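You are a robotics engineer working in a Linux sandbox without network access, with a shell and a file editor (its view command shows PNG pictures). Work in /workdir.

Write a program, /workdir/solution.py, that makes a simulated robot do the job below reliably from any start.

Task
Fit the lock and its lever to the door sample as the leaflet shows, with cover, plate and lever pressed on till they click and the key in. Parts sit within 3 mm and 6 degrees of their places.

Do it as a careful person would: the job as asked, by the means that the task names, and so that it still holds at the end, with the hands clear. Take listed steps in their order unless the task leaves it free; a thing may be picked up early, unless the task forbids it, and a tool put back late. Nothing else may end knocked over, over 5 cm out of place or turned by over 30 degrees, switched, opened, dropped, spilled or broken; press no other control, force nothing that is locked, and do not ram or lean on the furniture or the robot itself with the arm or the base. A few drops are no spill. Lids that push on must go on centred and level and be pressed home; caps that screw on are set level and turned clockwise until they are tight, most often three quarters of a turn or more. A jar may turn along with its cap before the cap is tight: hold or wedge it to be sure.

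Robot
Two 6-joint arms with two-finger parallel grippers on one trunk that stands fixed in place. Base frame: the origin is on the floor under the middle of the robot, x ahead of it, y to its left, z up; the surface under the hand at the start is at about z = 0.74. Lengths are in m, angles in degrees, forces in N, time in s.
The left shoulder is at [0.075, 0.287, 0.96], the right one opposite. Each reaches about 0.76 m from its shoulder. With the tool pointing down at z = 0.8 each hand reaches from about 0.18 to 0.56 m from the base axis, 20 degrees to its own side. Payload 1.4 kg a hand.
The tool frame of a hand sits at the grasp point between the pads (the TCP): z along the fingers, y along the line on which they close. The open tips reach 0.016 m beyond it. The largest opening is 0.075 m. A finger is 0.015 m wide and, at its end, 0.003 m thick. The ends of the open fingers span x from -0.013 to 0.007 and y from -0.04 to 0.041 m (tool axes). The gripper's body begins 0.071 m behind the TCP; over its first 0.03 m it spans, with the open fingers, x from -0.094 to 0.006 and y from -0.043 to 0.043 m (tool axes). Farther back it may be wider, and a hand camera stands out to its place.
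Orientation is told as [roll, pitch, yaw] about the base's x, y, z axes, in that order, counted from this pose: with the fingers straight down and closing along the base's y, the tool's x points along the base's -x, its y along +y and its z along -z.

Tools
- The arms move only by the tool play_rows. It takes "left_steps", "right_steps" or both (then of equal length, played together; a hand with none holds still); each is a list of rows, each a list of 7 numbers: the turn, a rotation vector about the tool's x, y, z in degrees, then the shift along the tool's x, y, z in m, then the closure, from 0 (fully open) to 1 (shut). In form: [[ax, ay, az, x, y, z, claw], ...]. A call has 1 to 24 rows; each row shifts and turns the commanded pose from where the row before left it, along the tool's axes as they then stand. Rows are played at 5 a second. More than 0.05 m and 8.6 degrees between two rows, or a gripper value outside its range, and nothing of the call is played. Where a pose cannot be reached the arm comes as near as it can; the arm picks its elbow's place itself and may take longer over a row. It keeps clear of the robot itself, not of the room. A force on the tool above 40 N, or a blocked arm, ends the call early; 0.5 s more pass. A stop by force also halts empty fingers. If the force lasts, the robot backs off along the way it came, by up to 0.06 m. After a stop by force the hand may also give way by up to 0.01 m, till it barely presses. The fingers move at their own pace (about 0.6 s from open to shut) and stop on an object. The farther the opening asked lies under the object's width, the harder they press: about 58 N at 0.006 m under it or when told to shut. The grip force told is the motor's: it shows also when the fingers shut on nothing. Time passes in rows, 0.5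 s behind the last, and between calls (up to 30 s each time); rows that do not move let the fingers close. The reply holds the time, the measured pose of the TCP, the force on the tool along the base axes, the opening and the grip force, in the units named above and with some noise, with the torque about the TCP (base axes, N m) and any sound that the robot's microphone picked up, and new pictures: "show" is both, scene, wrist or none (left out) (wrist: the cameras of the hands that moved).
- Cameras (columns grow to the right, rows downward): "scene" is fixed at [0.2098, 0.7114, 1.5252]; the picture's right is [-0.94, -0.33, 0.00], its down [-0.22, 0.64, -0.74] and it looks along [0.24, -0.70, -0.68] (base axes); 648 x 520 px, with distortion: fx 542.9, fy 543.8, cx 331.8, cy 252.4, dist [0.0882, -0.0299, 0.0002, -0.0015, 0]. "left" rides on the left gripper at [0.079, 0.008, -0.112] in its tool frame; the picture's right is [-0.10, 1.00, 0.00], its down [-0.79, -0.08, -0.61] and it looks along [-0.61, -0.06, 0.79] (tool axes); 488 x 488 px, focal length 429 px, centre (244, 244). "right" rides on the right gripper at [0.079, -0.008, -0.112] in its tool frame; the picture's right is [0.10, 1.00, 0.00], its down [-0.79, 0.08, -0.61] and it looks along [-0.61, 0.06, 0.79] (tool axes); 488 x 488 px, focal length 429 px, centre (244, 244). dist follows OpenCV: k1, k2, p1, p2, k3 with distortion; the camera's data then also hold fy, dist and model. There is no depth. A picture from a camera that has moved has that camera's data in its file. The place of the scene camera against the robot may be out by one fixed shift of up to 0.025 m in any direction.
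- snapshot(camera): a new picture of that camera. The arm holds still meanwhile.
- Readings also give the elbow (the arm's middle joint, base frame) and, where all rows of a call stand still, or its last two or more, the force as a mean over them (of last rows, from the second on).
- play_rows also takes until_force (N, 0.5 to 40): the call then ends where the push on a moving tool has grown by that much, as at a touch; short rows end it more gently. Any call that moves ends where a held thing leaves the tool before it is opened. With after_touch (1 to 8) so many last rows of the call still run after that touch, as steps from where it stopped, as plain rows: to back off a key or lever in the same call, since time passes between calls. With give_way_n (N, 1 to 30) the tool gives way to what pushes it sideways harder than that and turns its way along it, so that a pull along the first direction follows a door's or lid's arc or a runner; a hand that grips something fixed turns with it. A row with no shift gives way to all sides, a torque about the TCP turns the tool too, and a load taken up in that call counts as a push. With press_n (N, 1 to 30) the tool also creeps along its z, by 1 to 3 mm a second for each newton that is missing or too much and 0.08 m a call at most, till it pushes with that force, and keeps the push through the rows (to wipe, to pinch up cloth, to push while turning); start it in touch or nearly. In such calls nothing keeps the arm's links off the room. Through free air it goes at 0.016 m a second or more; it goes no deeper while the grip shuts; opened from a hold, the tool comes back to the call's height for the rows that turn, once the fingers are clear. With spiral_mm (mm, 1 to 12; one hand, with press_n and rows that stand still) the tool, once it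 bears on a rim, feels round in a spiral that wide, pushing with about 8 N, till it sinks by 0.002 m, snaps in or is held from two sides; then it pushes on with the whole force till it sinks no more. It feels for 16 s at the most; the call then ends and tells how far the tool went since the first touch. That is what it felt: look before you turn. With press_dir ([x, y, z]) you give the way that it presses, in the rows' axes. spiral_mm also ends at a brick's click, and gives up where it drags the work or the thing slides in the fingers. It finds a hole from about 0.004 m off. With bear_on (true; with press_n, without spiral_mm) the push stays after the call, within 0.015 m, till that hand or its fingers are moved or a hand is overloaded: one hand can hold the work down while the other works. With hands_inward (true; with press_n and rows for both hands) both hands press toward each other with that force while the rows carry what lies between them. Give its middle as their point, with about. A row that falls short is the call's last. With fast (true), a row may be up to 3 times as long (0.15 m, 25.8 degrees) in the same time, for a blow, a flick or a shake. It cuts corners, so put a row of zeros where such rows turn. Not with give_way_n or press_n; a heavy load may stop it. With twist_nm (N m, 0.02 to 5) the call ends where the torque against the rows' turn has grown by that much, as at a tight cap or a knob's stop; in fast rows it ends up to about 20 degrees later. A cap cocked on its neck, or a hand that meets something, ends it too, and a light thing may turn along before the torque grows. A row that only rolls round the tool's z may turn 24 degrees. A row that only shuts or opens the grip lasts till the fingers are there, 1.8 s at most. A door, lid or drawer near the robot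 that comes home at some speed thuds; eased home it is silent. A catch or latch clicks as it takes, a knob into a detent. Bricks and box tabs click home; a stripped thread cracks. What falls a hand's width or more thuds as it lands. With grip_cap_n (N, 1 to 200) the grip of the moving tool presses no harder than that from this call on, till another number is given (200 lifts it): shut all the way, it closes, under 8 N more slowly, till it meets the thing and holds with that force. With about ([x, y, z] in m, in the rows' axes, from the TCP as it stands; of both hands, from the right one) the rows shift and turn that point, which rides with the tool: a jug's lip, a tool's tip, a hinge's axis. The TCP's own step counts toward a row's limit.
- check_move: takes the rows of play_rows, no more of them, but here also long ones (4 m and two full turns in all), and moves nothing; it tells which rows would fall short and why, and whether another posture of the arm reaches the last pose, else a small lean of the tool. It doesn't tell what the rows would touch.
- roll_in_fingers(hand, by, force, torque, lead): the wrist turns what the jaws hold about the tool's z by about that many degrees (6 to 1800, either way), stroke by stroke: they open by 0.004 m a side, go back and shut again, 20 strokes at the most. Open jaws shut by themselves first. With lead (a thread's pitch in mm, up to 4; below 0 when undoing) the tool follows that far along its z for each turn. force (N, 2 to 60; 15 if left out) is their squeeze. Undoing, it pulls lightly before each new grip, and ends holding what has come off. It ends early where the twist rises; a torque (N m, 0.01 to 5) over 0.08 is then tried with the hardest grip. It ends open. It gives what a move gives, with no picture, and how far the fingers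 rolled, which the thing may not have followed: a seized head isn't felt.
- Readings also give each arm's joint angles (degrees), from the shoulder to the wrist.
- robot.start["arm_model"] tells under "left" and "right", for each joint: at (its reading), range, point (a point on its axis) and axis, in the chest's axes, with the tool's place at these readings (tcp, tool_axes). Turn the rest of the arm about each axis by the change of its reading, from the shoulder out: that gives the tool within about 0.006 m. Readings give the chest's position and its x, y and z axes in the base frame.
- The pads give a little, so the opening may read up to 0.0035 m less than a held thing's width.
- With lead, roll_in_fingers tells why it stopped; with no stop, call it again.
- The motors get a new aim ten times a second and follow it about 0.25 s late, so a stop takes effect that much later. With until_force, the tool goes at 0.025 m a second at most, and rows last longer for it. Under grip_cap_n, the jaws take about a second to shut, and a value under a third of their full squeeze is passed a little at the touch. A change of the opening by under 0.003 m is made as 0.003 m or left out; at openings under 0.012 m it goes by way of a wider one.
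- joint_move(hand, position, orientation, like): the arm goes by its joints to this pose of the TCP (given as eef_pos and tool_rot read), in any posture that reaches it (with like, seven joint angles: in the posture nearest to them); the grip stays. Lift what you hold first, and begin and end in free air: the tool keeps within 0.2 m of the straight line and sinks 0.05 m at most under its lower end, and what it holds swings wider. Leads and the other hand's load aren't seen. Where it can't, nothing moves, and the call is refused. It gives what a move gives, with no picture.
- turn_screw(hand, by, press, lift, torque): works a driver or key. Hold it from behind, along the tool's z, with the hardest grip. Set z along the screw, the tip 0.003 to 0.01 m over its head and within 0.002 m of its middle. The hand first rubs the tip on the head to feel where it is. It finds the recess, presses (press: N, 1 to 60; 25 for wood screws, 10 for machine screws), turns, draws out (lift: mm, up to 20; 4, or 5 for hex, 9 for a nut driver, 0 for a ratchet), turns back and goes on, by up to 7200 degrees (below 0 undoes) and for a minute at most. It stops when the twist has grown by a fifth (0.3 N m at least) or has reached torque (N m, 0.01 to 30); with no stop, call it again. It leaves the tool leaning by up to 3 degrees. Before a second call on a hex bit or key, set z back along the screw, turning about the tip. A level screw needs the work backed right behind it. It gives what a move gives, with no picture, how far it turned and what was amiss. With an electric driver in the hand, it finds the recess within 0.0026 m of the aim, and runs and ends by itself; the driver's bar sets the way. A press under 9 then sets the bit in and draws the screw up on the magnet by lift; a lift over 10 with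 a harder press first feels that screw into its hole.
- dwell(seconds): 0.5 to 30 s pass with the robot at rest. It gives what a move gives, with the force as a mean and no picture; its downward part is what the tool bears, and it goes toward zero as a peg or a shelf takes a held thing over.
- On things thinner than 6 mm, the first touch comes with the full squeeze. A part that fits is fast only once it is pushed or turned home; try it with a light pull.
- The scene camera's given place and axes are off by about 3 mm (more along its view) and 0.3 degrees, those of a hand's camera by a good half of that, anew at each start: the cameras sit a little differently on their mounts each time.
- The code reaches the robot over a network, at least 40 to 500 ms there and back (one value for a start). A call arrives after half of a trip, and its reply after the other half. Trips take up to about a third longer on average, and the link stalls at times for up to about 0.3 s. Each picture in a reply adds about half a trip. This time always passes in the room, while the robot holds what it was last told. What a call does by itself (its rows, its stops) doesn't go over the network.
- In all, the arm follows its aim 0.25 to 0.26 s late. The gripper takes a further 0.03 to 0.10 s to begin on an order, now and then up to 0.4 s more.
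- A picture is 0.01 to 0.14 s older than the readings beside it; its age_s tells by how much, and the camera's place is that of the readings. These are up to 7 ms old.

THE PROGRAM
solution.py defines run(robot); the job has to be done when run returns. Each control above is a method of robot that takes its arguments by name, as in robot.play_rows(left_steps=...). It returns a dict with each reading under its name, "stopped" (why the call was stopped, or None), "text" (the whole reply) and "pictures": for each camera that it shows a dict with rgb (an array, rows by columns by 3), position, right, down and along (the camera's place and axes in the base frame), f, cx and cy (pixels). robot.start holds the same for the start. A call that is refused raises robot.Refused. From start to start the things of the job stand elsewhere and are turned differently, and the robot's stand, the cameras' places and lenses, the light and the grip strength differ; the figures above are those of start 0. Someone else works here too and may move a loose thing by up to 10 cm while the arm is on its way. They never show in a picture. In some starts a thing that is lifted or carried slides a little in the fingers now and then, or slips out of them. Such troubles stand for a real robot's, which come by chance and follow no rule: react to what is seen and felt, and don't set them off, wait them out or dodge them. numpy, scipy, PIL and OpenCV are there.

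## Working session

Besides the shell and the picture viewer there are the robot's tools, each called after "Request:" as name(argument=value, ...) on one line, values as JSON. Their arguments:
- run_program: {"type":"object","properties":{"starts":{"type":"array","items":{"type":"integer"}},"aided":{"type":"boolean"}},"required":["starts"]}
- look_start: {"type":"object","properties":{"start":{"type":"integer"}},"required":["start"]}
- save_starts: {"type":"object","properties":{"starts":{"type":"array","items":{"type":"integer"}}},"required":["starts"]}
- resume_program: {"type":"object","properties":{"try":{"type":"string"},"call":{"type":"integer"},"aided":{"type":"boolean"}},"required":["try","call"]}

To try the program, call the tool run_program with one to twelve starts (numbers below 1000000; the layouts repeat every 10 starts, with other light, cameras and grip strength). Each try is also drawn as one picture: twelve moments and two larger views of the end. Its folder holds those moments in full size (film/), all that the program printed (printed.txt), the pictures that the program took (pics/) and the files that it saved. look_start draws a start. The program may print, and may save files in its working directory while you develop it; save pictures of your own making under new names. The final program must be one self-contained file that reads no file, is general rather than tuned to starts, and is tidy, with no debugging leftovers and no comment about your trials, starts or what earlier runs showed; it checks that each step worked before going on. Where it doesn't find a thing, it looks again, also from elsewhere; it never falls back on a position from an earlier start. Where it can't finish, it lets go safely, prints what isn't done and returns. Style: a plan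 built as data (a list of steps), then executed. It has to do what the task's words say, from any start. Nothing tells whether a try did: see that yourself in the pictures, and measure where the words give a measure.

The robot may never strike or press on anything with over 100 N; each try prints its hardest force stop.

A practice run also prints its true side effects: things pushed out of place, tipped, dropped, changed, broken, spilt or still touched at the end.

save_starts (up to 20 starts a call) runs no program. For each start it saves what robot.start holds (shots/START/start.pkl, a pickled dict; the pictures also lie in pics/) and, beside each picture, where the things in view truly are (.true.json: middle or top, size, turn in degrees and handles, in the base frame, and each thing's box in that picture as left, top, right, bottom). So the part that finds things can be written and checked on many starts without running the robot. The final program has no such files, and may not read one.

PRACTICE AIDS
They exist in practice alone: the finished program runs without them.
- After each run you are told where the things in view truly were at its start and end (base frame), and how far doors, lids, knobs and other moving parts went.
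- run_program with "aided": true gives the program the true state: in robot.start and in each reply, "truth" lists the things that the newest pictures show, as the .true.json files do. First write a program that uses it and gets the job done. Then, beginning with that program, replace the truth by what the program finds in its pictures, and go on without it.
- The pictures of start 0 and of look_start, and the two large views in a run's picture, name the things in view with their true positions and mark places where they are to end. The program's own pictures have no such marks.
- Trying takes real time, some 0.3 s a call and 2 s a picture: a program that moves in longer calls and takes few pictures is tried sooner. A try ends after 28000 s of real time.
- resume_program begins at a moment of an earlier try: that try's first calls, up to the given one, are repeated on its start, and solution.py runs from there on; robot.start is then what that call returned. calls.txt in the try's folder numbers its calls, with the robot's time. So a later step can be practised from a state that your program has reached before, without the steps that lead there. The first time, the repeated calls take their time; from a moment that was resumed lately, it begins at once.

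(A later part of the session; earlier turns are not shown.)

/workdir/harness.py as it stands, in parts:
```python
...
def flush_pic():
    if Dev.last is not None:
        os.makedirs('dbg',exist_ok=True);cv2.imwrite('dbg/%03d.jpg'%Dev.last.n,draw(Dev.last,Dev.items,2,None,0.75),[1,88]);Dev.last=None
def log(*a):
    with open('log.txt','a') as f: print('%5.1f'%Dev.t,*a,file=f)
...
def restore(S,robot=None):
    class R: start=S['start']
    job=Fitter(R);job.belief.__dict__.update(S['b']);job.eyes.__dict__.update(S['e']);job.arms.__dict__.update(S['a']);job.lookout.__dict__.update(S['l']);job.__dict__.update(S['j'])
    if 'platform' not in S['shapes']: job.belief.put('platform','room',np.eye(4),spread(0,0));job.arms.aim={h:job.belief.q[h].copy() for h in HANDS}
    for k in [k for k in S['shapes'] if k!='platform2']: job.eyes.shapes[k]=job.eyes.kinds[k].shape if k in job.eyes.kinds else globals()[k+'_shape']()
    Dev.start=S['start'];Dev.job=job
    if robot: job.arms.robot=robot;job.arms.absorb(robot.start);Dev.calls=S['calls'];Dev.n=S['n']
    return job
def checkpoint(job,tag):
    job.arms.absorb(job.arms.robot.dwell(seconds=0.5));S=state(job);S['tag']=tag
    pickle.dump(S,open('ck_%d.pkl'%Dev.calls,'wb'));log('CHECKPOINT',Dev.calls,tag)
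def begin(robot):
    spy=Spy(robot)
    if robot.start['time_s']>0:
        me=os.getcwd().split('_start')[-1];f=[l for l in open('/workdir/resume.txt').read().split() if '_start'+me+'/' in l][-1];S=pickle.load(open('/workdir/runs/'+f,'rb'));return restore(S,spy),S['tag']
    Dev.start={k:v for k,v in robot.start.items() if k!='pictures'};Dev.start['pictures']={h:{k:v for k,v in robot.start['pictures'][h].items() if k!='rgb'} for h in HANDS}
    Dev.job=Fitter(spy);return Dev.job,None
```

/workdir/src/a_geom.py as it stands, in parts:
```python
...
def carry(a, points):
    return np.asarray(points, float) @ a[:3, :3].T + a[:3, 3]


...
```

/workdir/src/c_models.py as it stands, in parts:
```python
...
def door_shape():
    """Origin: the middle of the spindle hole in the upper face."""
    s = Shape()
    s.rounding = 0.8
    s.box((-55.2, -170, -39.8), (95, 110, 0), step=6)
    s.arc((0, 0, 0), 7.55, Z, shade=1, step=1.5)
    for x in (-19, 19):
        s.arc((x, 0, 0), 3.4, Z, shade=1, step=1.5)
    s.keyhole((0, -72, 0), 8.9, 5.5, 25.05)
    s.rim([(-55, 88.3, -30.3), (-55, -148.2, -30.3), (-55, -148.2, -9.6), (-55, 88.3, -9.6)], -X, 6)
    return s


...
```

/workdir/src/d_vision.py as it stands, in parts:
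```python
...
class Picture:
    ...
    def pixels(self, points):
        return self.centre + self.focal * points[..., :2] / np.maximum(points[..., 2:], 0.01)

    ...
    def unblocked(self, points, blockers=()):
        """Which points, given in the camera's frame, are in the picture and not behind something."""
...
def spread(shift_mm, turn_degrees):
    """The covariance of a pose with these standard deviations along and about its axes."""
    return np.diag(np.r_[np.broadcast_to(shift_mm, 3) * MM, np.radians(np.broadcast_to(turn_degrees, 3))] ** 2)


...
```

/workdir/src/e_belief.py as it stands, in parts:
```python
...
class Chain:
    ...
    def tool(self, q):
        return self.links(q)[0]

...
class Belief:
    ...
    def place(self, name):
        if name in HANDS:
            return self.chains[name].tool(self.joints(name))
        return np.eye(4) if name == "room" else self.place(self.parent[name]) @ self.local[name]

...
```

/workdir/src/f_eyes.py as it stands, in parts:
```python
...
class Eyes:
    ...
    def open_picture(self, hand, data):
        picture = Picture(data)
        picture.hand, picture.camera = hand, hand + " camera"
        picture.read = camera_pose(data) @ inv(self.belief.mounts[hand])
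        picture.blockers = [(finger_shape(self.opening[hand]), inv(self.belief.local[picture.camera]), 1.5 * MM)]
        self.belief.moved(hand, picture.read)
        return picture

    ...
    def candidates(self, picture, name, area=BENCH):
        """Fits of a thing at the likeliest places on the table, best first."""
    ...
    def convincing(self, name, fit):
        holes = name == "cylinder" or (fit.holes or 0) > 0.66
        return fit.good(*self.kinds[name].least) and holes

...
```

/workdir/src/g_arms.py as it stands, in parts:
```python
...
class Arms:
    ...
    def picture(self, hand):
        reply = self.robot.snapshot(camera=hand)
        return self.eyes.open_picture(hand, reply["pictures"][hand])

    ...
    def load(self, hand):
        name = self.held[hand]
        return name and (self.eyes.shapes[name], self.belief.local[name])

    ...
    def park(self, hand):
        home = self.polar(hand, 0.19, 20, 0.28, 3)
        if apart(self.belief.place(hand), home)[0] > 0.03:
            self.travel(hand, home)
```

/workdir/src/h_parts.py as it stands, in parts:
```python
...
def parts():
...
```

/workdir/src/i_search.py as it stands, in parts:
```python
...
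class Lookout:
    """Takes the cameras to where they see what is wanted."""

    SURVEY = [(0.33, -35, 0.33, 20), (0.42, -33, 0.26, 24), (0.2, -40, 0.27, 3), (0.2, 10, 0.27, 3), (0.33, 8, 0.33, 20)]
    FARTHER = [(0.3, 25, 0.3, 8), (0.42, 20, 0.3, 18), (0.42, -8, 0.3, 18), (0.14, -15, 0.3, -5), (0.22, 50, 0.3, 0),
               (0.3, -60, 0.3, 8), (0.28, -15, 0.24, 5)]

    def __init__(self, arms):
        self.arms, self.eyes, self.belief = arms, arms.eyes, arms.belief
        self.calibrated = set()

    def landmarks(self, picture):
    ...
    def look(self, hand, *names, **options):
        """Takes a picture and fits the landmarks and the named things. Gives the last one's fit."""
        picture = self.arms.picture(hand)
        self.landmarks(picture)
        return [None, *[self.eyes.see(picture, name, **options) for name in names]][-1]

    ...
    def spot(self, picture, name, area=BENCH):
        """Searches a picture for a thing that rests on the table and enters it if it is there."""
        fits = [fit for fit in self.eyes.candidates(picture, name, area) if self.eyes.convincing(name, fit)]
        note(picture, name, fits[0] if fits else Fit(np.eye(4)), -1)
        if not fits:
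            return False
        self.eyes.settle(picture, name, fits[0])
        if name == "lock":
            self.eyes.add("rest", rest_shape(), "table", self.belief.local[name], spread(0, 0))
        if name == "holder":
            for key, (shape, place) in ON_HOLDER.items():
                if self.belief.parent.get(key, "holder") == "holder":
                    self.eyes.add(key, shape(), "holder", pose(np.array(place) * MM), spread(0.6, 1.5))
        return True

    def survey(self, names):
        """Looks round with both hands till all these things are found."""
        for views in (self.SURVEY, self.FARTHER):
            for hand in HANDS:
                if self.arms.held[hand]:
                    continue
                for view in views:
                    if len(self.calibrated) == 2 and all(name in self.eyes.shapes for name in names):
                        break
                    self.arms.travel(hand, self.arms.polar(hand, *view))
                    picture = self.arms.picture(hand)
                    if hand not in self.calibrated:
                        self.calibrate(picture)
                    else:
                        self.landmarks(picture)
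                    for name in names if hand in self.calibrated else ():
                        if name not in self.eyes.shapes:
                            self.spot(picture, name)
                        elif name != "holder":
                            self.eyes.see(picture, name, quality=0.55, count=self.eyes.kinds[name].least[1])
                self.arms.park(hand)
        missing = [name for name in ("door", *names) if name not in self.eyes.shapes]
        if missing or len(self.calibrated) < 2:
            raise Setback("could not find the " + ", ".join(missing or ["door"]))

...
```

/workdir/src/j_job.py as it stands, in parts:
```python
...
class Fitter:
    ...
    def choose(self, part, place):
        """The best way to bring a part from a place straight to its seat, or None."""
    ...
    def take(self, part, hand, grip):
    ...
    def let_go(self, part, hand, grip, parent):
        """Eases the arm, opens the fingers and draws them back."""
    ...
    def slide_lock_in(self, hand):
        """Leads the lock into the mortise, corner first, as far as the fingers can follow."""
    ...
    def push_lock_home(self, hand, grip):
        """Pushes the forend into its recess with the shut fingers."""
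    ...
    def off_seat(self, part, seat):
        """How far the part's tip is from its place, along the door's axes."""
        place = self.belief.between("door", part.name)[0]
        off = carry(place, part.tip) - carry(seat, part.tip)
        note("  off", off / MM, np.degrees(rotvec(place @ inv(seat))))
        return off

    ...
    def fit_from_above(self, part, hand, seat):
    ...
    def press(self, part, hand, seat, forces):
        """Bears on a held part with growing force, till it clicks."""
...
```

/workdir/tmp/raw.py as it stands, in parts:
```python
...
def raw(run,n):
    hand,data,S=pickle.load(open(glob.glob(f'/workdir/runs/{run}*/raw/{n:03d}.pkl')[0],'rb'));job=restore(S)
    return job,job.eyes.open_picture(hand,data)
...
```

```bash
cd /workdir; cat src/j_job.py; cat dev.py; cat tmp/plan.py; cat tmp/raw.py; cat mont.py
```

```text
# ---------------------------------------------------------------- the job

class Choice:
    """A hand, a grip and the pose that the part is to be brought to."""

    def __init__(self, cost, hand, grip, goal):
        self.cost, self.hand, self.grip, self.goal = cost, hand, grip, goal


class Fitter:
    def __init__(self, robot):
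        self.eyes = Eyes(robot.start)
        self.arms = Arms(robot, self.eyes)
        self.lookout = Lookout(self.arms)
        self.belief = self.eyes.belief
        self.parts = parts()

    def survey(self):
        for hand in HANDS:
            self.arms.park(hand)
        self.lookout.survey(["holder", "lock", "cylinder", "plate", "cover"])

    # -- planning

    def pick_poses(self, hand, part, grip, place):
        """The tool's poses for taking a part that stands at a place: coming near, holding, lifted."""
        tool = place @ grip.tool
        near = self.arms.within_reach(hand, shifted(tool, -0.032 * place[:3, :3] @ grip.way))
        return [near, tool, shifted(tool, (part.lift + 0.008) * Z)]

    def seat_poses(self, part, grip, seat):
        """The tool's poses for fitting a part: before its seat and in it."""
        door = self.belief.place("door")
        return [door @ shifted(seat, -part.standoff * part.way) @ part.entry @ grip.tool,
                door @ shifted(seat, -0.03 * part.way[0] * part.way) @ grip.tool]

    def strain(self, hand, poses):
        """A cost for nearing the joints' limits, without bound beyond them."""
        margin = min(self.arms.margin(hand, tool) for tool in poses)
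        return np.inf if margin < 3 else 30 / margin

    def crowding(self, hand, part, grip, poses, support):
        """A cost for coming near other things, without bound at a touch. The fingertips may near the support."""
        arms = self.arms
        obstacles = arms.obstacles(hand, (part.name, *support))
        supports = [(self.eyes.shapes[name], self.belief.place(name)) for name in support if name in self.eyes.shapes]
        opening = round((grip.width + part.slack) / 0.002) * 0.002
        least = 0.015
        for tool in poses:
            gripper, forearm = arms.bodies(hand, arms.chains[hand].joints(tool), opening, None)
            least = arms.room([(hand_shape(opening, False), tool), forearm], supports, limit=least - 0.002) + 0.002
            least = arms.room([gripper, forearm], obstacles, False, least)
            if least < 0.004:
                return np.inf
        return 0.05 / least

    def choose(self, part, place):
        """The best way to bring a part from a place straight to its seat, or None."""
        options = []
        for hand in HANDS:
            for grip in part.grips:
                cost = grip.cost + self.strain(hand, self.pick_poses(hand, part, grip, place))
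                for spin in part.turns if cost < np.inf else ():
                    seat = part.seat @ flat(0, 0, 0, spin)
                    options.append(Choice(cost + self.strain(hand, self.seat_poses(part, grip, seat)), hand, grip, seat))
        best = Choice(np.inf, None, None, None)
        for option in sorted(options, key=lambda option: option.cost):
            if option.cost + 6.5 >= best.cost:
                break
            hand, grip = option.hand, option.grip
            option.cost += self.crowding(hand, part, grip, self.pick_poses(hand, part, grip, place), ("holder", "rest"))
            if option.cost < best.cost:
                option.cost += self.crowding(hand, part, grip, self.seat_poses(part, grip, option.goal), ("door", "rose", "cover", "plate", "cylinder"))
            best = min(best, option, key=lambda choice: choice.cost)
        return best if best.hand else None

    # -- taking and letting go

    def settle(self, hand, aim, tolerance, point=0 * Z, tries=8):
        """Corrects the tool's pose till one of its points is within a tolerance along each of its axes."""
        for _ in range(tries):
            off = inv(aim) @ self.belief.place(hand)
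            note("  settle", (carry(off, point) - point) / MM, np.degrees(rotvec(off)))
            if (np.abs(carry(off, point) - point) < tolerance).all() and np.abs(rotvec(off)).max() < np.radians(1.2):
                return True
            self.arms.glide(hand, aim, 0.006)
        return False

    def take(self, part, hand, grip):
        arms, belief, name = self.arms, self.belief, part.name

        def aim(back=0.0):
            return arms.within_reach(hand, belief.place(name) @ shifted(grip.tool, -back * grip.way), 10 if back else 0)
        arms.claw[hand] = max(0, 1 - (grip.width + part.slack) / arms.OPEN)
        arms.travel(hand, aim(0.032))
        if not self.lookout.look(hand, name):
            raise Setback("the %s is not where it was" % name)
        self.settle(hand, aim(0.02), 0.003)
        self.lookout.look(hand, name)
        arms.glide(hand, aim(0.005), 0.006)
        self.settle(hand, aim(), 1.5 * grip.tolerance)
        self.lookout.look(hand, name)
        self.settle(hand, aim(), grip.tolerance)
        belief.hang(name, hand)
        arms.held[hand] = name
        arms.idle_bias[hand] = arms.bias[hand]
        reply = arms.fingers(hand, 0)
        note("closed", reply[hand + "_gripper_width"] / MM, grip.width / MM, reply[hand + "_gripper_force"])
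        belief.loosen(name, spread(1.5, 2))
        middle = carry(belief.local[name], part.middle)
        arms.weight[hand] = part.weight, middle
        arms.glide(hand, shifted(belief.place(hand), (part.lift + 0.008) * Z), 0.006)
        note("weight", arms.weigh(hand, middle))
        self.lookout.look(hand, name)
        note("in hand", six_of(inv(grip.tool) @ belief.between(name, hand)[0]))

    def let_go(self, part, hand, grip, parent):
        """Eases the arm, opens the fingers and draws them back."""
        arms, belief = self.arms, self.belief
        arms.weight[hand], arms.bias[hand] = (0.0, 0 * Z), arms.idle_bias[hand]
        arms.glide(hand, belief.place(hand), rows=4, free=False)
        belief.hang(part.name, parent)
        arms.held[hand] = None
        arms.fingers(hand, grip.width + part.slack)
        way = belief.place(part.name)[:3, :3] @ grip.way
        arms.glide(hand, shifted(belief.place(hand), -0.032 * way), 0.006)

    # -- the lock

    def lock_tool(self, hand, depth, inset=0.0, rise=0.0, yaw=0.0, pitch=0.0):
        """The tool's pose that puts the lock's leading corner so many millimetres into the mortise."""
        place = shifted(self.parts["lock"].seat, np.array([depth - LOCK_DEPTH, inset, rise]) * MM)
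        askew = about(LEADING_CORNER, turn(Z, yaw) @ turn(Y, pitch))
        return self.belief.place("door") @ place @ askew @ inv(self.belief.local["lock"])

    def lock_corner(self):
        """Depth, inset and rise of the lock's leading corner in millimetres."""
        off = inv(self.parts["lock"].seat) @ self.belief.between("door", "lock")[0]
        corner = carry(off, LEADING_CORNER * MM) / MM - LEADING_CORNER + LOCK_DEPTH * X
        note("  corner", corner, np.degrees(rotvec(off)))
        return corner

    def catch_mortise(self, hand, offset):
        """Sets the lock's leading corner on the door's edge and slides it up or down till it drops in."""
        arms = self.arms
        corner = carry(self.belief.local["lock"], LEADING_CORNER * MM)
        arms.glide(hand, self.lock_tool(hand, 1.5, 5, offset, 3, 3), 0.003, free=False)
        depth, _, rise = self.lock_corner()
        way, strength = -np.sign(rise - offset), 0.0
        for _ in range(12):
            force = np.array([2, 0, way * strength])
            arms.glide(hand, self.lock_tool(hand, depth + 1, 5, offset, 3, 3), force=force, point=corner)
            depth, _, rise = self.lock_corner()
            if depth > 3.5:
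                return True
            way, strength = (-way, 0.3) if way * (rise - offset) > 1.5 else (way, strength + 0.4)
        return False

    def slide_lock_in(self, hand):
        """Leads the lock into the mortise, corner first, as far as the fingers can follow."""
        arms = self.arms
        corner, rear = carry(self.belief.local["lock"], np.array([LEADING_CORNER, (24.7, -30, 0)]) * MM)
        arms.travel(hand, self.lock_tool(hand, -12, 5, 25, 3, 3))
        for offset in (0, 0, -1.5, 1.5, 0, -3, 3):
            for back in (-12, -8):
                self.belief.loosen("lock", spread(0.3, 0.5))
                self.lookout.look(hand, "lock")
                arms.glide(hand, self.lock_tool(hand, back, 5, offset, 3, 3), 0.006)
            if not self.catch_mortise(hand, offset):
                continue
            depth = min(self.lock_corner()[0], 6)
            arms.glide(hand, self.lock_tool(hand, depth, -1, 0, 3, 1), rows=4, force=np.array([1.5, -1.5, 0]), point=corner)
            arms.glide(hand, self.lock_tool(hand, 14, -1, 0, 1.5), 0.002, force=np.array([2, -1, 0]), point=corner)
            for push in np.arange(2, 7, 0.5):
                depth = self.lock_corner()[0]
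                if depth > 48:
                    return
                arms.glide(hand, self.lock_tool(hand, min(depth + 15, 50)), 0.003, force=push * X, point=rear)
            arms.glide(hand, self.lock_tool(hand, -8), 0.004, force=-X, point=rear)
        raise Setback("the lock does not go into the mortise")

    def push_lock_home(self, hand, grip):
        """Pushes the forend into its recess with the shut fingers."""
        arms, belief, seat = self.arms, self.belief, self.parts["lock"].seat
        tip = np.array([1, 0, 16]) * MM

        def aim(out, y):
            place = carry(seat, np.array([-55 - out, y, 0]) * MM) - grip.tool[:3, :3] @ tip
            return belief.place("door") @ pose(place, grip.tool[:3, :3])
        arms.fingers(hand, 0.002)
        for y in (-30, -45, -12, -30):
            belief.loosen("lock", spread((2, 0.5, 0.5), 0.3))
            self.lookout.look(hand, "lock")
            out = LOCK_DEPTH - self.lock_corner()[0]
            self.settle(hand, aim(out + 6, y), 0.002)
            arms.glide(hand, aim(out - 2, y), 0.004, free=False)
            arms.glide(hand, aim(0, y), 0.003, force=2.5 * X, point=tip)
            note("  tip", (inv(aim(0, y)) @ belief.place(hand))[:3, 3] / MM)
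            arms.glide(hand, aim(0, y), rows=5, force=9 * X, point=tip)
            arms.glide(hand, belief.place(hand), rows=4, force=X, point=tip)
            short = (aim(0, y) - belief.place(hand))[0, 3]
            note("  short", short / MM)
            arms.glide(hand, aim(30, y), 0.006)
            belief.put("lock", "door", shifted(seat, -max(short, 0) * X), spread((2, 0.5, 0.4), 0.2))
            self.lookout.look(hand, "lock")
            if self.lock_corner()[0] > LOCK_DEPTH - 1.5:
                return
        raise Setback("the lock does not go home")

    # -- the parts that go in from above

    def over_seat(self, part, seat, height, aside=(0, 0), twist=0.0):
        """The tool's pose that holds a part at a height over its seat."""
        place = shifted(seat, np.r_[aside, height]) @ about(part.tip / MM, turn(Z, twist))
        return self.belief.place("door") @ place @ inv(self.belief.local[part.name])

    def off_seat(self, part, seat):
        """How far the part's tip is from its place, along the door's axes."""
        place = self.belief.between("door", part.name)[0]
        off = carry(place, part.tip) - carry(seat, part.tip)
        note("  off", off / MM, np.degrees(rotvec(place @ inv(seat))))
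        return off

    def hover(self, part, hand, seat):
        """Brings a part just over where it goes in, by sight."""
        for height in (part.standoff + 0.004, part.standoff, part.catches[0] + 0.004):
            self.lookout.look(hand, part.name)
            self.settle(hand, self.over_seat(part, seat, height), 0.0015, carry(self.belief.local[part.name], part.tip), 3)

    def feel_in(self, part, hand, seat):
        """Lowers a part with a light push. Where it catches, it is slid and twisted about till it sinks."""
        arms = self.arms
        tip = carry(self.belief.local[part.name], part.tip)
        arms.glide(hand, self.over_seat(part, seat, part.catches[0] - 0.0025), 0.002, free=False)
        lowest, stalls, side = part.catches[0], 0, np.zeros(2)
        while stalls < 18:
            *aside, height = self.off_seat(part, seat)
            if height < part.snap + 0.0015:
                return True
            if height < lowest - 0.002:
                lowest, stalls, side = height, 0, 0.3 * side
            else:
                stalls += 1
            if stalls % 9 == 8:
                self.lookout.look(hand, part.name)
            aim = 0.0004 * np.sqrt(max(stalls - 3, 0)) * np.array([np.cos(1.1 * stalls), np.sin(1.1 * stalls)])
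            twist = part.twists * min(max(stalls - 3, 0) * 0.5, 5) * (-1) ** stalls
            if stalls:
                side = 0.8 * side + 140 * (aim - aside)
                side *= min(1, 1.6 / np.linalg.norm(side))
                goal = height - 0.001
            else:
                goal = max([height - 0.015, 0] + [catch - 0.002 for catch in part.catches if catch < height - 0.001])
            arms.glide(hand, self.over_seat(part, seat, goal, aim, twist), 0.003, 3, force=np.r_[side, -1.3 - 0.06 * stalls], point=tip)
        return False

    def fit_from_above(self, part, hand, seat):
        self.arms.travel(hand, self.over_seat(part, seat, part.standoff + 0.012))
        for _ in range(2):
            self.hover(part, hand, seat)
            if self.feel_in(part, hand, seat):
                return
            self.arms.glide(hand, self.over_seat(part, seat, part.standoff + 0.004), 0.004)
            self.belief.loosen(part.name, spread(1, 2))
        raise Setback("the %s does not go in" % part.name)

    def press(self, part, hand, seat, forces):
        """Bears on a held part with growing force, till it clicks."""
        point = carry(self.belief.local[part.name], part.middle * (0, 0, 1))
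        for force in forces:
            height = self.off_seat(part, seat)[2]
            reply = self.arms.glide(hand, self.over_seat(part, seat, height - 0.001), rows=4, force=-force * Z, point=point)
            note("  press", force)
            if "click" in reply["text"]:
                return True
        return False
import glob,pickle,sys,json,time
for _f in sorted(glob.glob('/workdir/src/*.py')): exec(compile(open(_f).read(),_f,'exec'))
sys.path.insert(0,'/workdir');import mont
np.set_printoptions(precision=2,suppress=True,linewidth=200)
def draw(pic,items,k=2,crop=None,gamma=1.0):
    im=cv2.resize((((pic.rgb[:,:,::-1]/255.)**gamma)*255).astype('u1'),None,fx=k,fy=k,interpolation=cv2.INTER_CUBIC);U=[]
    for it in items:
        P,u,n,sh=pic.project(it[0],it[1],it[2] if len(it)>2 else ())
        if not len(u): continue
        o,s=pic.crossings(u,n,sh,3);g=(s*np.exp(-.5*(o/.7)**2)).max(1);U.append(u)
        for a,gg in zip(u,g): cv2.circle(im,tuple(((a+.5)*k*8-4).astype(int)),8,(0,255,0) if gg>.4 else (0,0,255),-1,cv2.LINE_AA,3)
    if crop:
        c=((U[0].min(0)+U[0].max(0))/2*k).astype(int) if U else np.array([244*k,200*k]);x0=np.clip(c[0]-crop[0]//2,0,488*k-crop[0]);y0=np.clip(c[1]-crop[1]//2,0,488*k-crop[1])
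        return im[y0:y0+crop[1],x0:x0+crop[0]]
    return im
def truth(s):
    d={}
    for ss in (s%10,s%10+10):
      for c in ['scene','left','right']:
        for t in json.load(open(f'/workdir/shots/{ss}/pics/000_{c}.true.json'))['things']: d[t['name']]=t
    return d

exec(open('/workdir/tmp/why.py').read())
COVER={0:(.426,.176),1:None,2:None,3:None,4:None,5:None}
def load(s):
    job=restore(pickle.load(open(glob.glob(f'runs/009_start{s}/ck_*.pkl')[0],'rb')));B=job.belief
    t=truth(s)
    for k,n in (('cover','rose cover'),('cylinder','lock cylinder'),('plate','keyhole plate')):
        if n in t:
            c=t[n]['centre'];yaw=t[n]['yaw']+90;K=job.eyes.kinds[k]
            B.local[k]=flat(c[0],c[1],0,yaw)@K.resting@pose((0,.008*(k=='cylinder'),0))
        else: print('no truth',k)
    return job
def desc(g):
    R=g.tool[:3,:3];ax=-R[:,1];az=np.degrees(np.arctan2(R[1,1],R[0,1]))-90
    return 'az%d lean%d w%d'%(round(wrap(az)),round(np.degrees(np.arcsin((turn(Z,-az)@R[:,2])[0]))),g.width*1e3)
if __name__=='__main__':
  for s in map(int,sys.argv[1:]):
    job=load(s);B=job.belief;print('\nL',s,end=' ')
    for name,part in job.parts.items():
        t=time.time();c=job.choose(part,B.place(name))
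        if c: print('|',name[:4],c.hand[0],'%.0f'%c.cost,desc(c.grip),end=' ')
        else:
            n=[[int(sum(job.strain(h,job.pick_poses(h,part,g,B.place(name)))<np.inf for g in part.grips)),int(sum(job.strain(h,job.seat_poses(part,g,part.seat))<np.inf for g in part.grips))] for h in HANDS]
            print('|',name,'NONE',n,end=' ')
        B.put(name,'door',part.seat,spread(0,0))
exec(open('/workdir/dev.py').read());exec(open('/workdir/harness.py').read())
Eyes.open_picture=_open
def note(*w): pass
def raw(run,n):
    hand,data,S=pickle.load(open(glob.glob(f'/workdir/runs/{run}*/raw/{n:03d}.pkl')[0],'rb'));job=restore(S)
    return job,job.eyes.open_picture(hand,data)
def zoom(pic,c,w,h,k,gamma=.8):
    im=((pic.rgb[:,:,::-1]/255.)**gamma*255).astype('u1');x0=int(np.clip(c[0]-w//2,0,488-w));y0=int(np.clip(c[1]-h//2,0,488-h))
    return cv2.resize(im[y0:y0+h,x0:x0+w],None,fx=k,fy=k,interpolation=cv2.INTER_CUBIC)
import sys,cv2,numpy as np
def mont(files,out,cols=3,scale=1.0,labels=None):
    ims=[cv2.imread(f) if isinstance(f,str) else f for f in files]
    ims=[cv2.resize(i,None,fx=scale,fy=scale,interpolation=cv2.INTER_CUBIC if scale>1 else cv2.INTER_AREA) for i in ims]
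    h=max(i.shape[0] for i in ims);w=max(i.shape[1] for i in ims)
    rows=(len(ims)+cols-1)//cols
    M=np.zeros((rows*h,cols*w,3),np.uint8)
    for k,i in enumerate(ims):
        M[k//cols*h:k//cols*h+i.shape[0],k%cols*w:k%cols*w+i.shape[1]]=i
        t=labels[k] if labels else (files[k][-24:] if isinstance(files[k],str) else str(k))
        cv2.putText(M,t,(k%cols*w+3,k//cols*h+14),0,0.45,(0,255,255),1)
    cv2.imwrite(out,M)
if __name__=='__main__':
    mont(sys.argv[4:],sys.argv[1],int(sys.argv[2]),float(sys.argv[3]))
```

View /workdir/start0/pics/000_scene.png

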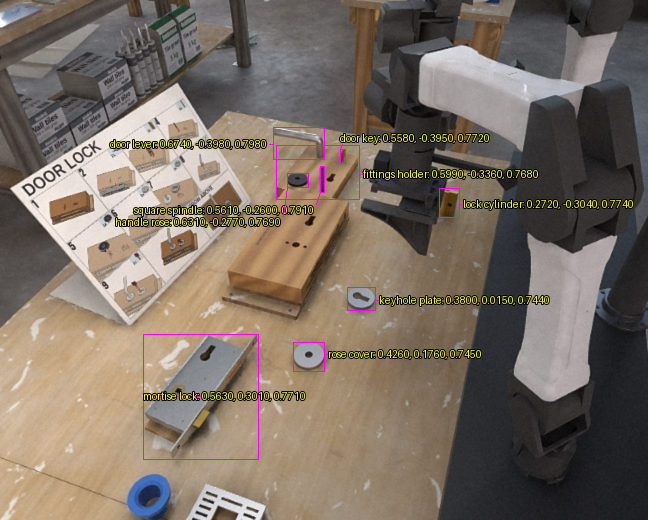

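```bash
cd /workdir; ls runs; ls runs/025_start29; cat runs/020_start29/calls.txt | tail -3; cat runs/025_start29/calls.txt | tail -3; grep -v settle runs/025_start29/log.txt | tail -40 | cut -c1-200; cat runs/025_start29/printed.txt | tail -30
```

```text
002_start1
003_start0
004_start0
005_start0
006_start0
006_start3
007_start10
007_start11
007_start12
007_start13
007_start14
007_start15
007_start16
007_start17
007_start18
007_start19
008_start0
009_start20
009_start21
009_start22
009_start23
009_start24
009_start25
009_start26
009_start27
009_start28
009_start29
010_start29
011_start29
012_start29
013_start29
014_start29
015_start29
016_start27
017_start27
018_start27
019_start27
020_start29
021_start29
022_start29
023_start29
024_start29
025_start29
026_start29
027_start29
028_start27
calls.txt
ck_122.pkl
ck_152.pkl
dbg
film
film.png
log.txt
pics
printed.txt
raw
solution.py
53 129.4 s play_rows
54 133.5 s play_rows
55 134.9 s dwell
150 287.8 s play_rows
151 288.1 s snapshot
152 289.6 s dwell
235.2   press 2
235.2   off [-2.5 -0.4 -0.4] [-0.2  0.7  0.1]
236.7   press 3
236.7   off [-2.8 -0.2 -0.5] [-0.3  0.7  0. ]
241.8   pic 30 r door 0.80/121/0.86 s10 [-0.5 -0.3  1.1  0.3 -0.2 -0. ]
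241.8   pic 30 r spindle 0.77/55 s7 [-0.  -0.9 -0.7  0.2 -0.1  0. ]
241.8   off [ 0.1 -0.6 -0.8] [ 0. -0.  0.]
243.7 CALL 122 dwell {'seconds': 0.5} F [0.3, 0.3, -0.7] 
243.7 CHECKPOINT 122 spindle
243.7 PART rose right 12.354569368689424 [ 4.83  1.29 -8.66] 0.05
249.0   pic 31 r holder 0.82/45 s9 [-1.2 -2.5 -1.4 -0.4  0.1  0.1]
249.0   pic 31 r rose 0.80/96 s5 [ 1.5  0.9 -0.9  0.4 -0.6  0.1]
251.1   pic 32 r holder 0.80/46 s1 [-0.1 -0.1 -0.2 -0.  -0.   0.1]
251.1   pic 32 r rose 0.76/122 s2 [ 0.6  0.2 -0.2  0.  -0.2 -0. ]
254.3   pic 33 r holder 0.87/40 s0 [-0.2 -0.1 -0.1 -0.1 -0.  -0. ]
254.3   pic 33 r rose 0.75/122 s0 [ 0.   0.1 -0.   0.   0.   0. ]
256.4 closed 47.300000000000004 50.0 58.2
258.4 weight 0.48159169341170116
258.4   pic 34 r rose 0.74/110 s1 [-0.6 -0.5  1.  -0.3  0.5 -0.9]
258.4 in hand [ 0.9 -0.2  0.8 -0.4 -0.4 -0.6]
265.2   pic 35 r door 0.81/82/0.86 s2 [ 0.2  1.8  1.5  0.3 -0.1  0.1]
265.2   pic 35 r rose 0.82/111 s2 [-0.4 -0.1  0.3 -0.2  0.1 -0.5]
267.2   pic 36 r door 0.83/86/0.89 s5 [-0.8  1.   0.3  0.1 -0.1  0.1]
267.2   pic 36 r rose 0.81/112 s1 [-0.2 -0.   0.1 -0.1  0.  -0.3]
270.1   pic 37 r door 0.85/91/0.87 s2 [ 0.4 -0.3  0.7  0.1 -0.1 -0.1]
270.1   pic 37 r rose 0.83/112 s1 [-0.2 -0.1  0.1 -0.1  0.   0.1]
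273.8   off [-1.1  1.  36.2] [ 0.2 -0.1 -0. ]
275.1   off [-2.5 -2.2 29.9] [-0.4  0.6 -0.1]
277.5   off [-2.5 -1.5 10.4] [-0.4  0.6 -0. ]
279.4   off [-1.  -0.6  0.3] [ 0.   0.2 -0. ]
279.4   off [-1.  -0.6  0.3] [ 0.   0.2 -0. ]
280.9   press 2
280.9   off [-1.2 -0.2  0. ] [ 0.1  0.1 -0. ]
282.4   press 3
282.4   off [-1.9  0.6 -0.3] [-0.   0.2  0. ]
287.8   pic 38 r door 0.75/69/0.90 s5 [ 0.1 -0.5  0.9  0.1 -0.2 -0.1]
287.8   pic 38 r rose 0.75/113 s3 [ 0.7  0.1 -0.1  0.3  0.   0. ]
287.8   off [0.3 0.1 0.2] [ 0.2  0.1 -0. ]
289.6 CALL 152 dwell {'seconds': 0.5} F [-1.2, -0.7, -1.3] 
289.6 CHECKPOINT 152 rose
```

```bash
cd /workdir; for s in 20 21 22 23 24 25 26 27 28 29; do echo == $s; grep -E "cover|holder.*NEW" runs/009_start$s/log.txt | grep -v " 0.00/0" | cut -c1-70 | head -12; done | head -120; cat tmp/why.py | head -30
```

```text
== 20
  7.9   pic 1 l cover 0.83/139/0.84 s-1 NEW
 24.4   pic 2 l holder 0.83/164/0.92 s-1 NEW
113.6 PLAN cover [ 664.08 -310.41  748.86] -0 None 3.4s
== 21
  9.5   pic 1 l cover 0.81/124/0.82 s-1 NEW
 24.6   pic 2 l cover 0.47/107/0.45 s25 [-1.2 -2.9  1.6  0.1  0.1 -3.5
 96.5   pic 9 r holder 0.78/223/0.82 s-1 NEW
142.9 PLAN cover [ 523.45 -397.26  748.33] -0 None 3.1s
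== 22
 10.8   pic 1 l cover 0.82/138/0.88 s-1 NEW
 95.7   pic 9 r holder 0.79/233/0.90 s-1 NEW
108.8 PLAN cover [ 479.92 -408.87  747.88] -0 None 4.6s
== 23
 10.3   pic 1 l cover 0.78/97/0.76 s-1 NEW
 27.0   pic 2 l cover 0.42/108/0.40 s17 [-0.9 -3.3  0.6  0.1  0.1 -2.4
 88.2   pic 9 r holder 0.81/232/0.90 s-1 NEW
100.9 PLAN cover [ 522.75 -331.5   749.11] -0 None 7.0s
== 24
  9.4   pic 1 l cover 0.84/139/0.88 s-1 NEW
 87.5   pic 9 r holder 0.79/231/0.93 s-1 NEW
 94.5 PLAN cover [ 459.12 -376.44  750.28] -0 None 8.4s
== 25
 25.9   pic 2 l cover 0.89/138/0.94 s-1 NEW
 93.5   pic 9 r holder 0.76/233/0.80 s-1 NEW
101.4 PLAN cover [ 588.94 -414.73  749.67] -0 None 2.7s
== 26
 40.3   pic 3 l cover 0.83/137/0.90 s-1 NEW
 51.1   pic 4 l cover 0.85/137/0.91 s6 [ 3.5  4.7 -0.5  0.1  0.  -2.1]
 70.9   pic 6 r cover 0.81/138/0.83 s3 [-0.9  0.3  1.5  0.1  0.1 -0.9]
 88.1   pic 8 r cover 0.76/94/0.63 s3 [-0.4  0.1 -0.2 -0.   0.   0. ]
 95.9   pic 9 r holder 0.63/269/0.73 s-1 NEW
103.6 PLAN cover [389.87 174.38 748.31] -2 ('left', np.float64(10.3), 
== 27
  9.3   pic 1 l cover 0.78/137/0.92 s-1 NEW
 35.1   pic 3 l cover 0.74/138/0.77 s1 [ 0.1 -0.3 -0.4 -0.1 -0.1 -0. ]
 79.6   pic 8 r cover 0.84/136/0.92 s1 [ 0.1  0.1  0.   0.1 -0.  -0. ]
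 88.0   pic 9 r holder 0.81/223/0.95 s-1 NEW
 96.4 PLAN cover [403.9  -75.61 750.95] 0 ('right', np.float64(9.2), 3
== 28
  9.2   pic 1 l holder 0.74/227/0.78 s-1 NEW
 37.5   pic 4 l cover 0.83/137/0.91 s-1 NEW
 49.0   pic 6 r cover 0.83/138/0.77 s3 [-1.2 -0.5  0.4  0.1  0.   0.1]
 56.9 PLAN cover [466.29 435.03 749.87] -0 ('left', np.float64(10.8), 
== 29
  9.6   pic 1 l holder 0.73/172/0.84 s-1 NEW
 35.6   pic 3 l cover 0.89/135/0.91 s-1 NEW
 42.5   pic 4 l cover 0.87/120/0.92 s7 [ 2.4  5.5 -0.6  0.2  0.1  2.9]
 53.9   pic 6 r cover 0.88/137/0.92 s2 [-0.2  0.2  0.1  0.1  0.   0. ]
 61.5 PLAN cover [349.69 142.47 748.61] 0 ('right', np.float64(10.3), 
exec(open('/workdir/dev.py').read());exec(open('/workdir/harness.py').read())
np.set_printoptions(precision=0)
def why(job,h,part,poses,g,wo):
    out={};A=job.arms;B=job.belief
    for T in poses:
        for k,(s,p) in enumerate(A.bodies(h,A.chains[h].joints(T),g.width+part.slack,None)):
            for n in job.eyes.shapes:
                if n in wo: continue
                d=gap(s,p,job.eyes.shapes[n],B.place(n),.02)
                if d<.012: out[n+str(k)]=round(min(d*1e3,out.get(n+str(k),99)))
            d=carry(p,s.cloud[s.cloud[:,2]<-.012])[:,2].min()-B.place('table')[2,3]
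            if d<.012: out['table']=round(d*1e3)
    return out
```

```bash
cd /workdir; python mont.py tmp/m.png 3 0.6 runs/009_start20/dbg/001.jpg runs/009_start21/dbg/001.jpg runs/009_start25/dbg/002.jpg runs/009_start26/dbg/003.jpg runs/009_start27/dbg/001.jpg runs/009_start28/dbg/004.jpg
```

```text
(no output)
```

View /workdir/tmp/m.png

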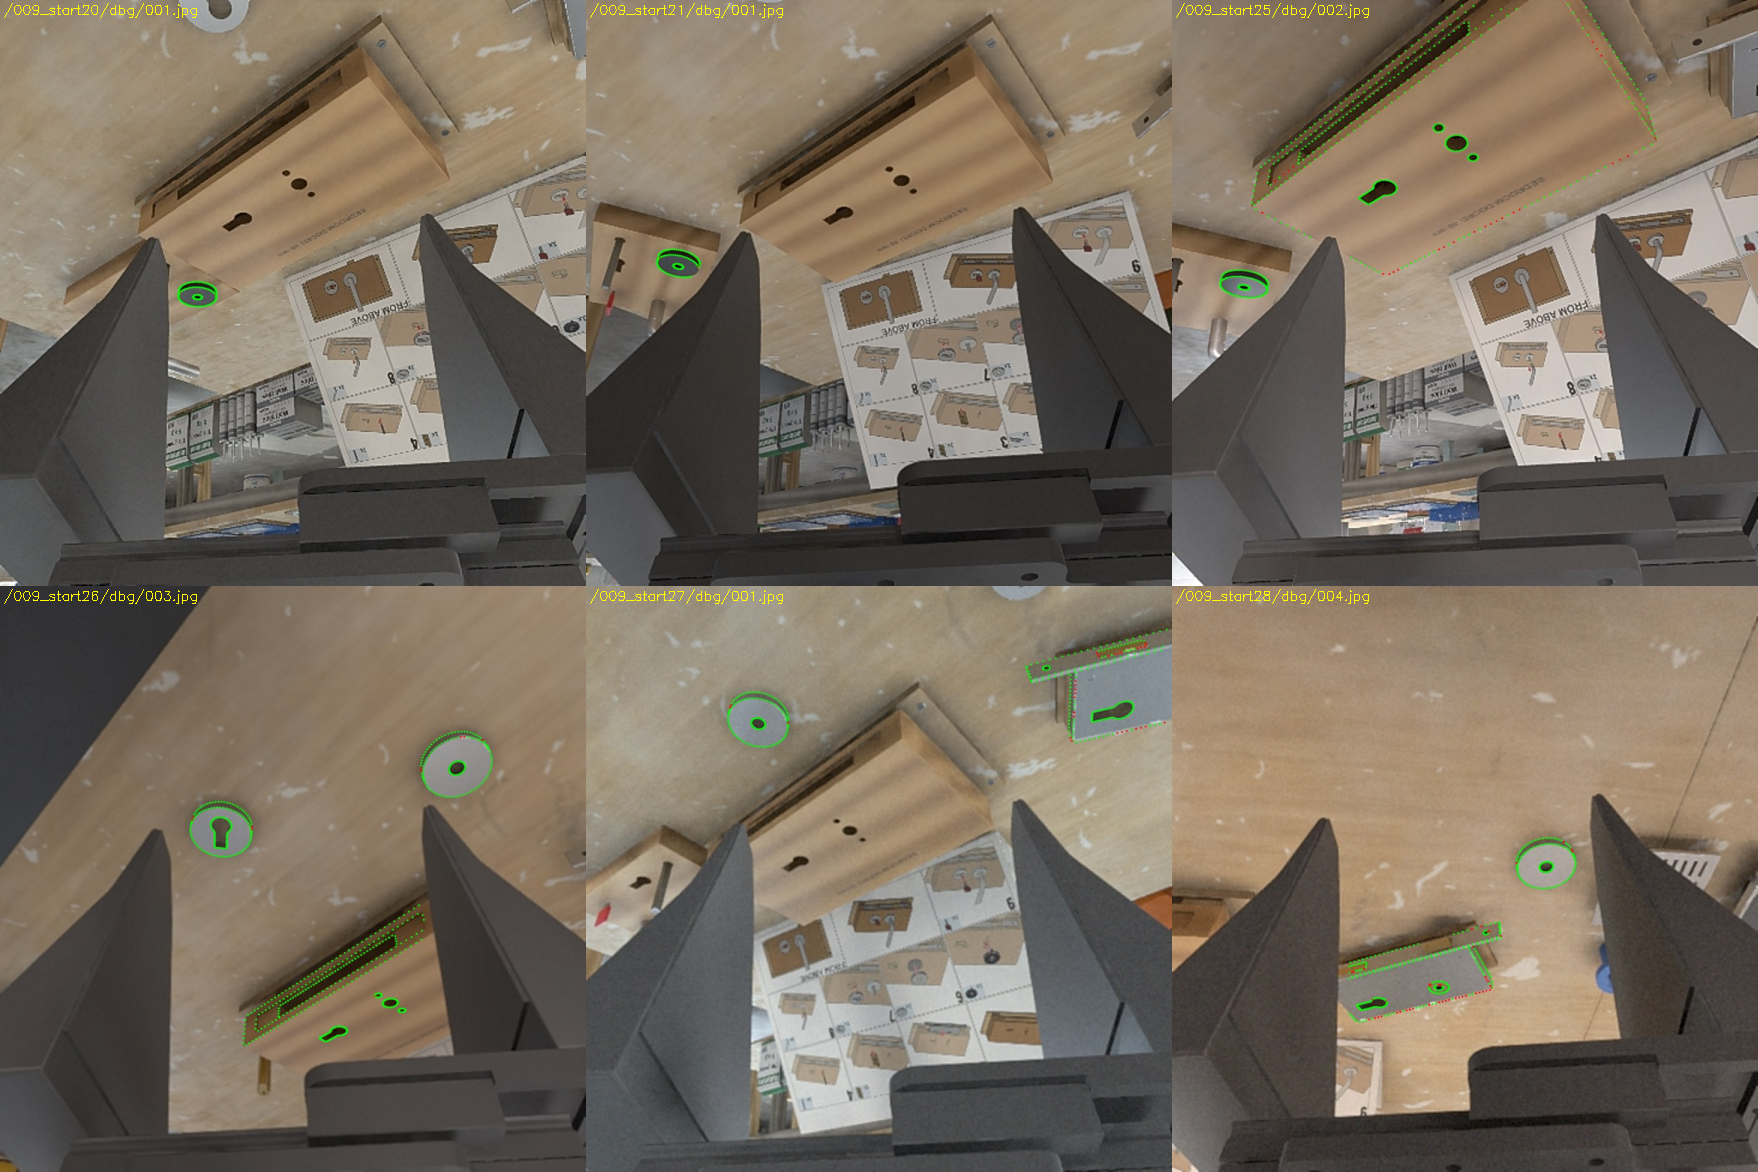

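```bash
cd /workdir; cat > tmp/c1.py <<'E'
exec(open('/workdir/tmp/raw.py').read())
for run,n in (('009_start20',1),('009_start21',1),('009_start22',1),('009_start23',1),('009_start24',1),('009_start25',2),('009_start26',3),('009_start27',1),('009_start28',4),('009_start29',3)):
    hand,data,S=pickle.load(open(f'/workdir/runs/{run}/raw/{n+1:03d}.pkl','rb'));job=restore(S);B=job.belief
    hand,data,S0=pickle.load(open(f'/workdir/runs/{run}/raw/{n:03d}.pkl','rb'))
    p=job.eyes.open_picture(hand,data)
    f=job.eyes.see(p,'cover',doubt=spread(3,1))
    if not f: print(run,'none');continue
    a=np.arange(12)*np.pi/6;ring=np.c_[np.cos(a),np.sin(a),0*a]*MM
    v=lambda r:np.median(p.at(p.smooth.mean(2),p.pixels(carry(f.place,ring*r))))
    print(run,f,[round(v(r)) for r in (2,4,17,36)])
E
python tmp/c1.py
```

```text
009_start20 0.85/139/0.84 [11, 16, 61, 109]
009_start21 0.81/138/0.82 [9, 13, 48, 93]
009_start22 0.83/138/0.88 [19, 36, 125, 132]
009_start23 0.78/74/0.86 [6, 17, 57, 48]
009_start24 0.86/111/0.89 [7, 14, 68, 89]
009_start25 0.86/138/0.93 [12, 16, 102, 115]
009_start26 0.77/137/0.88 [30, 27, 119, 90]
009_start27 0.72/137/0.91 [37, 37, 116, 103]
009_start28 0.78/137/0.90 [38, 35, 144, 108]
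009_start29 0.84/135/0.93 [52, 48, 168, 116]
```

```bash
cd /workdir; python - <<'E'
import re
p='src/i_search.py';s=open(p).read()
s=s.replace('''    SURVEY = [(0.33, -35, 0.33, 20), (0.42, -33, 0.26, 24), (0.2, -40, 0.27, 3), (0.2, 10, 0.27, 3), (0.33, 8, 0.33, 20)]''',
'''    SURVEY = [(0.33, -35, 0.33, 20), (0.42, -33, 0.26, 24), (0.33, 8, 0.33, 20), (0.2, 10, 0.27, 3), (0.2, -40, 0.27, 3)]''')
s=s.replace('''        fits = [fit for fit in self.eyes.candidates(picture, name, area) if self.eyes.convincing(name, fit)]
''','''        if name == "cover" and "holder" not in self.eyes.shapes:
            return False
        blockers = [(shape, place, 0.008) for shape, place, _ in self.eyes.blockers(picture, name)]
        fits = [fit for fit in self.eyes.candidates(picture, name, area) if self.eyes.convincing(name, fit)
                and (name != "cover" or picture.unblocked(fit.place[None, :3, 3], blockers)[0])]
''')
s=s.replace('''        for views in (self.SURVEY, self.FARTHER):
            for hand in HANDS:''','''        for views in (self.SURVEY, self.FARTHER, self.SURVEY):
            for hand in HANDS[::-1]:''')
open(p,'w').write(s)
p='src/c_models.py';s=open(p).read()
s=s.replace("s.box((-55.2, -170, -39.8), (95, 110, 0), step=6)","s.box((-55.05, -170, -39.8), (95, 110, -0.1), step=6)")
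open(p,'w').write(s)
E
cat > solution.py <<'E'
exec(open('/workdir/dev.py').read());exec(open('/workdir/harness.py').read())
def run(robot):
  job,tag=begin(robot);A=job.arms;B=job.belief
  names=list(job.parts)
  try:
   if tag is None:
    job.survey();checkpoint(job,'survey');tag='survey'
   for name in names[(names.index(tag)+1 if tag in names else 0):]:
    part=job.parts[name];c=job.choose(part,B.place(name));h=c.hand;log('PART',name,h,c.cost,c.grip.tool[:3,2]*10,c.grip.width)
    A.park(HANDS[h=='left'])
    job.take(part,c.hand,c.grip)
    if name=='lock':
        job.slide_lock_in(h);job.let_go(part,h,c.grip,'door');job.push_lock_home(h,c.grip);job.eyes.shapes['door']=door_shape()
        checkpoint(job,name);continue
    checkpoint(job,'held '+name)
    job.fit_from_above(part,h,c.goal)
    job.press(part,h,c.goal,(4,8,12,16,20,25,30) if part.snap else (2,3));job.off_seat(part,c.goal)
    job.let_go(part,h,c.grip,'door')
    B.put(name,'door',c.goal,spread((.3,.3,3),.5));job.lookout.look(h,name);job.off_seat(part,c.goal)
    checkpoint(job,name)
  except Setback as e: log('SETBACK',e)
  finally: flush_pic()
E
cat runs/020_start29/solution.py | tail -20
```

```text
exec(open('/workdir/dev.py').read());exec(open('/workdir/harness.py').read())
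def run(robot):
  job,tag=begin(robot);A=job.arms;B=job.belief
  if int(os.getcwd()[-2:])<26: job.eyes.shapes.pop('cover')
  try:
    part=job.parts['lock'];c=job.choose(part,B.place('lock'));h=c.hand;log(h,c.cost,c.grip.tool[:3,2]*10)
    job.take(part,c.hand,c.grip)
    job.slide_lock_in(h)
    job.let_go(part,h,c.grip,'door')
    job.push_lock_home(h,c.grip)
    A.park(h)
    checkpoint(job,'lock')
  finally: flush_pic()
```

```bash
cd /workdir; sed -i "s/;job.eyes.shapes\['door'\]=door_shape()//" solution.py
```

```text
(no output)
```

Request:
run_program(starts=[39,37,33])

```text
start 39: the program ran to its end; ended at 367 s after 174 calls; force stops 0; side effects: none; picture: runs/029_start39/film.png
truly, at the start (base frame, m): mortise lock middle [0.617, 0.296, 0.771], turned -73.0 degrees; lock cylinder middle [0.466, -0.273, 0.774], turned 47.0 degrees; square spindle middle [0.42, -0.342, 0.791], turned -94.0 degrees; handle rose middle [0.489, -0.362, 0.769], turned -94.0 degrees; door key middle [0.411, -0.476, 0.772], turned -94.0 degrees; rose cover middle [0.346, 0.144, 0.745], turned -120.0 degrees; keyhole plate middle [0.362, 0.005, 0.744], turned -51.0 degrees; door lever middle [0.527, -0.485, 0.798], turned -94.0 degrees; fittings holder middle [0.455, -0.419, 0.768], turned -94.0 degrees
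truly, at the end (base frame, m): mortise lock middle [0.509, -0.056, 0.786], turned -90.0 degrees; lock cylinder middle [0.53, -0.106, 0.786], turned -89.0 degrees; square spindle middle [0.529, -0.025, 0.798], turned -90.0 degrees; handle rose middle [0.53, -0.025, 0.806], turned -90.0 degrees; door key middle [0.411, -0.476, 0.772], turned -94.0 degrees; rose cover middle [0.346, 0.144, 0.745], turned -120.0 degrees; keyhole plate middle [0.362, 0.005, 0.744], turned -51.0 degrees; door lever middle [0.527, -0.485, 0.798], turned -94.0 degrees; lock rest middle [0.628, 0.3, 0.752], turned -73.0 degrees; drain grate middle [0.431, 0.485, 0.76], turned -90.0 degrees; grate rest middle [0.431, 0.485, 0.749], turned -90.0 degrees; dip tube middle [0.535, 0.482, 0.761], turned -90.0 degrees; drain frame middle [0.435, 0.615, 0.76], turned -90.0 degrees

start 37: the program ran to its end; ended at 347 s after 215 calls; force stops 0; side effects: none; picture: runs/029_start37/film.png
truly, at the start (base frame, m): mortise lock middle [0.597, 0.229, 0.771], turned -115.0 degrees; lock cylinder middle [0.347, -0.343, 0.774], turned -41.0 degrees; square spindle middle [0.46, -0.303, 0.791], turned -93.0 degrees; handle rose middle [0.529, -0.322, 0.769], turned -93.0 degrees; door key middle [0.453, -0.438, 0.772], turned -93.0 degrees; rose cover middle [0.411, -0.081, 0.745], turned 86.0 degrees; keyhole plate middle [0.449, 0.173, 0.744], turned -23.0 degrees; door lever middle [0.57, -0.444, 0.798], turned -93.0 degrees; fittings holder middle [0.496, -0.38, 0.768], turned -93.0 degrees; lock rest middle [0.605, 0.225, 0.752], turned -115.0 degrees
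truly, at the end (base frame, m): mortise lock middle [0.509, -0.105, 0.786], turned -90.0 degrees; lock cylinder middle [0.53, -0.155, 0.786], turned -90.0 degrees; square spindle middle [0.53, -0.075, 0.798], turned -90.0 degrees; door key middle [0.453, -0.438, 0.772], turned -93.0 degrees; rose cover middle [0.53, -0.075, 0.812], turned 89.0 degrees; keyhole plate middle [0.428, 0.231, 0.744], turned -24.0 degrees; door lever middle [0.57, -0.444, 0.798], turned -93.0 degrees; lock rest middle [0.605, 0.225, 0.752], turned -115.0 degrees; drain grate middle [0.431, 0.435, 0.76], turned -90.0 degrees; grate rest middle [0.431, 0.435, 0.749], turned -90.0 degrees; dip tube middle [0.535, 0.432, 0.761], turned -90.0 degrees; trap cup middle [0.542, 0.515, 0.772], turned -90.0 degrees; drain frame middle [0.435, 0.565, 0.76], turned -90.0 degrees; hair sieve middle [0.542, 0.597, 0.746], turned -90.0 degrees

start 33: the program ran to its end; ended at 177 s after 86 calls; force stops 0; side effects: none; picture: runs/029_start33/film.png
truly, at the start (base frame, m): mortise lock middle [0.61, 0.215, 0.771], turned -94.0 degrees; lock cylinder middle [0.596, -0.238, 0.774], turned -128.0 degrees; square spindle middle [0.437, -0.283, 0.791], turned -88.0 degrees; handle rose middle [0.507, -0.295, 0.769], turned -88.0 degrees; door key middle [0.441, -0.418, 0.772], turned -88.0 degrees; rose cover middle [0.458, 0.278, 0.745], turned 146.0 degrees; keyhole plate middle [0.344, -0.101, 0.744], turned -118.0 degrees; door lever middle [0.558, -0.414, 0.798], turned -88.0 degrees; fittings holder middle [0.479, -0.356, 0.768], turned -88.0 degrees; lock rest middle [0.62, 0.215, 0.752], turned -94.0 degrees
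truly, at the end (base frame, m): mortise lock middle [0.51, -0.055, 0.786], turned -90.0 degrees; lock cylinder middle [0.596, -0.238, 0.774], turned -128.0 degrees; square spindle middle [0.437, -0.283, 0.791], turned -88.0 degrees; handle rose middle [0.507, -0.295, 0.769], turned -88.0 degrees; door key middle [0.441, -0.418, 0.772], turned -88.0 degrees; rose cover middle [0.458, 0.278, 0.745], turned 146.0 degrees; keyhole plate middle [0.344, -0.101, 0.744], turned -118.0 degrees; door lever middle [0.558, -0.414, 0.798], turned -88.0 degrees; fittings holder middle [0.479, -0.356, 0.768], turned -88.0 degrees; door lock leaflet middle [0.777, -0.168, 0.873], turned -91.0 degrees
```

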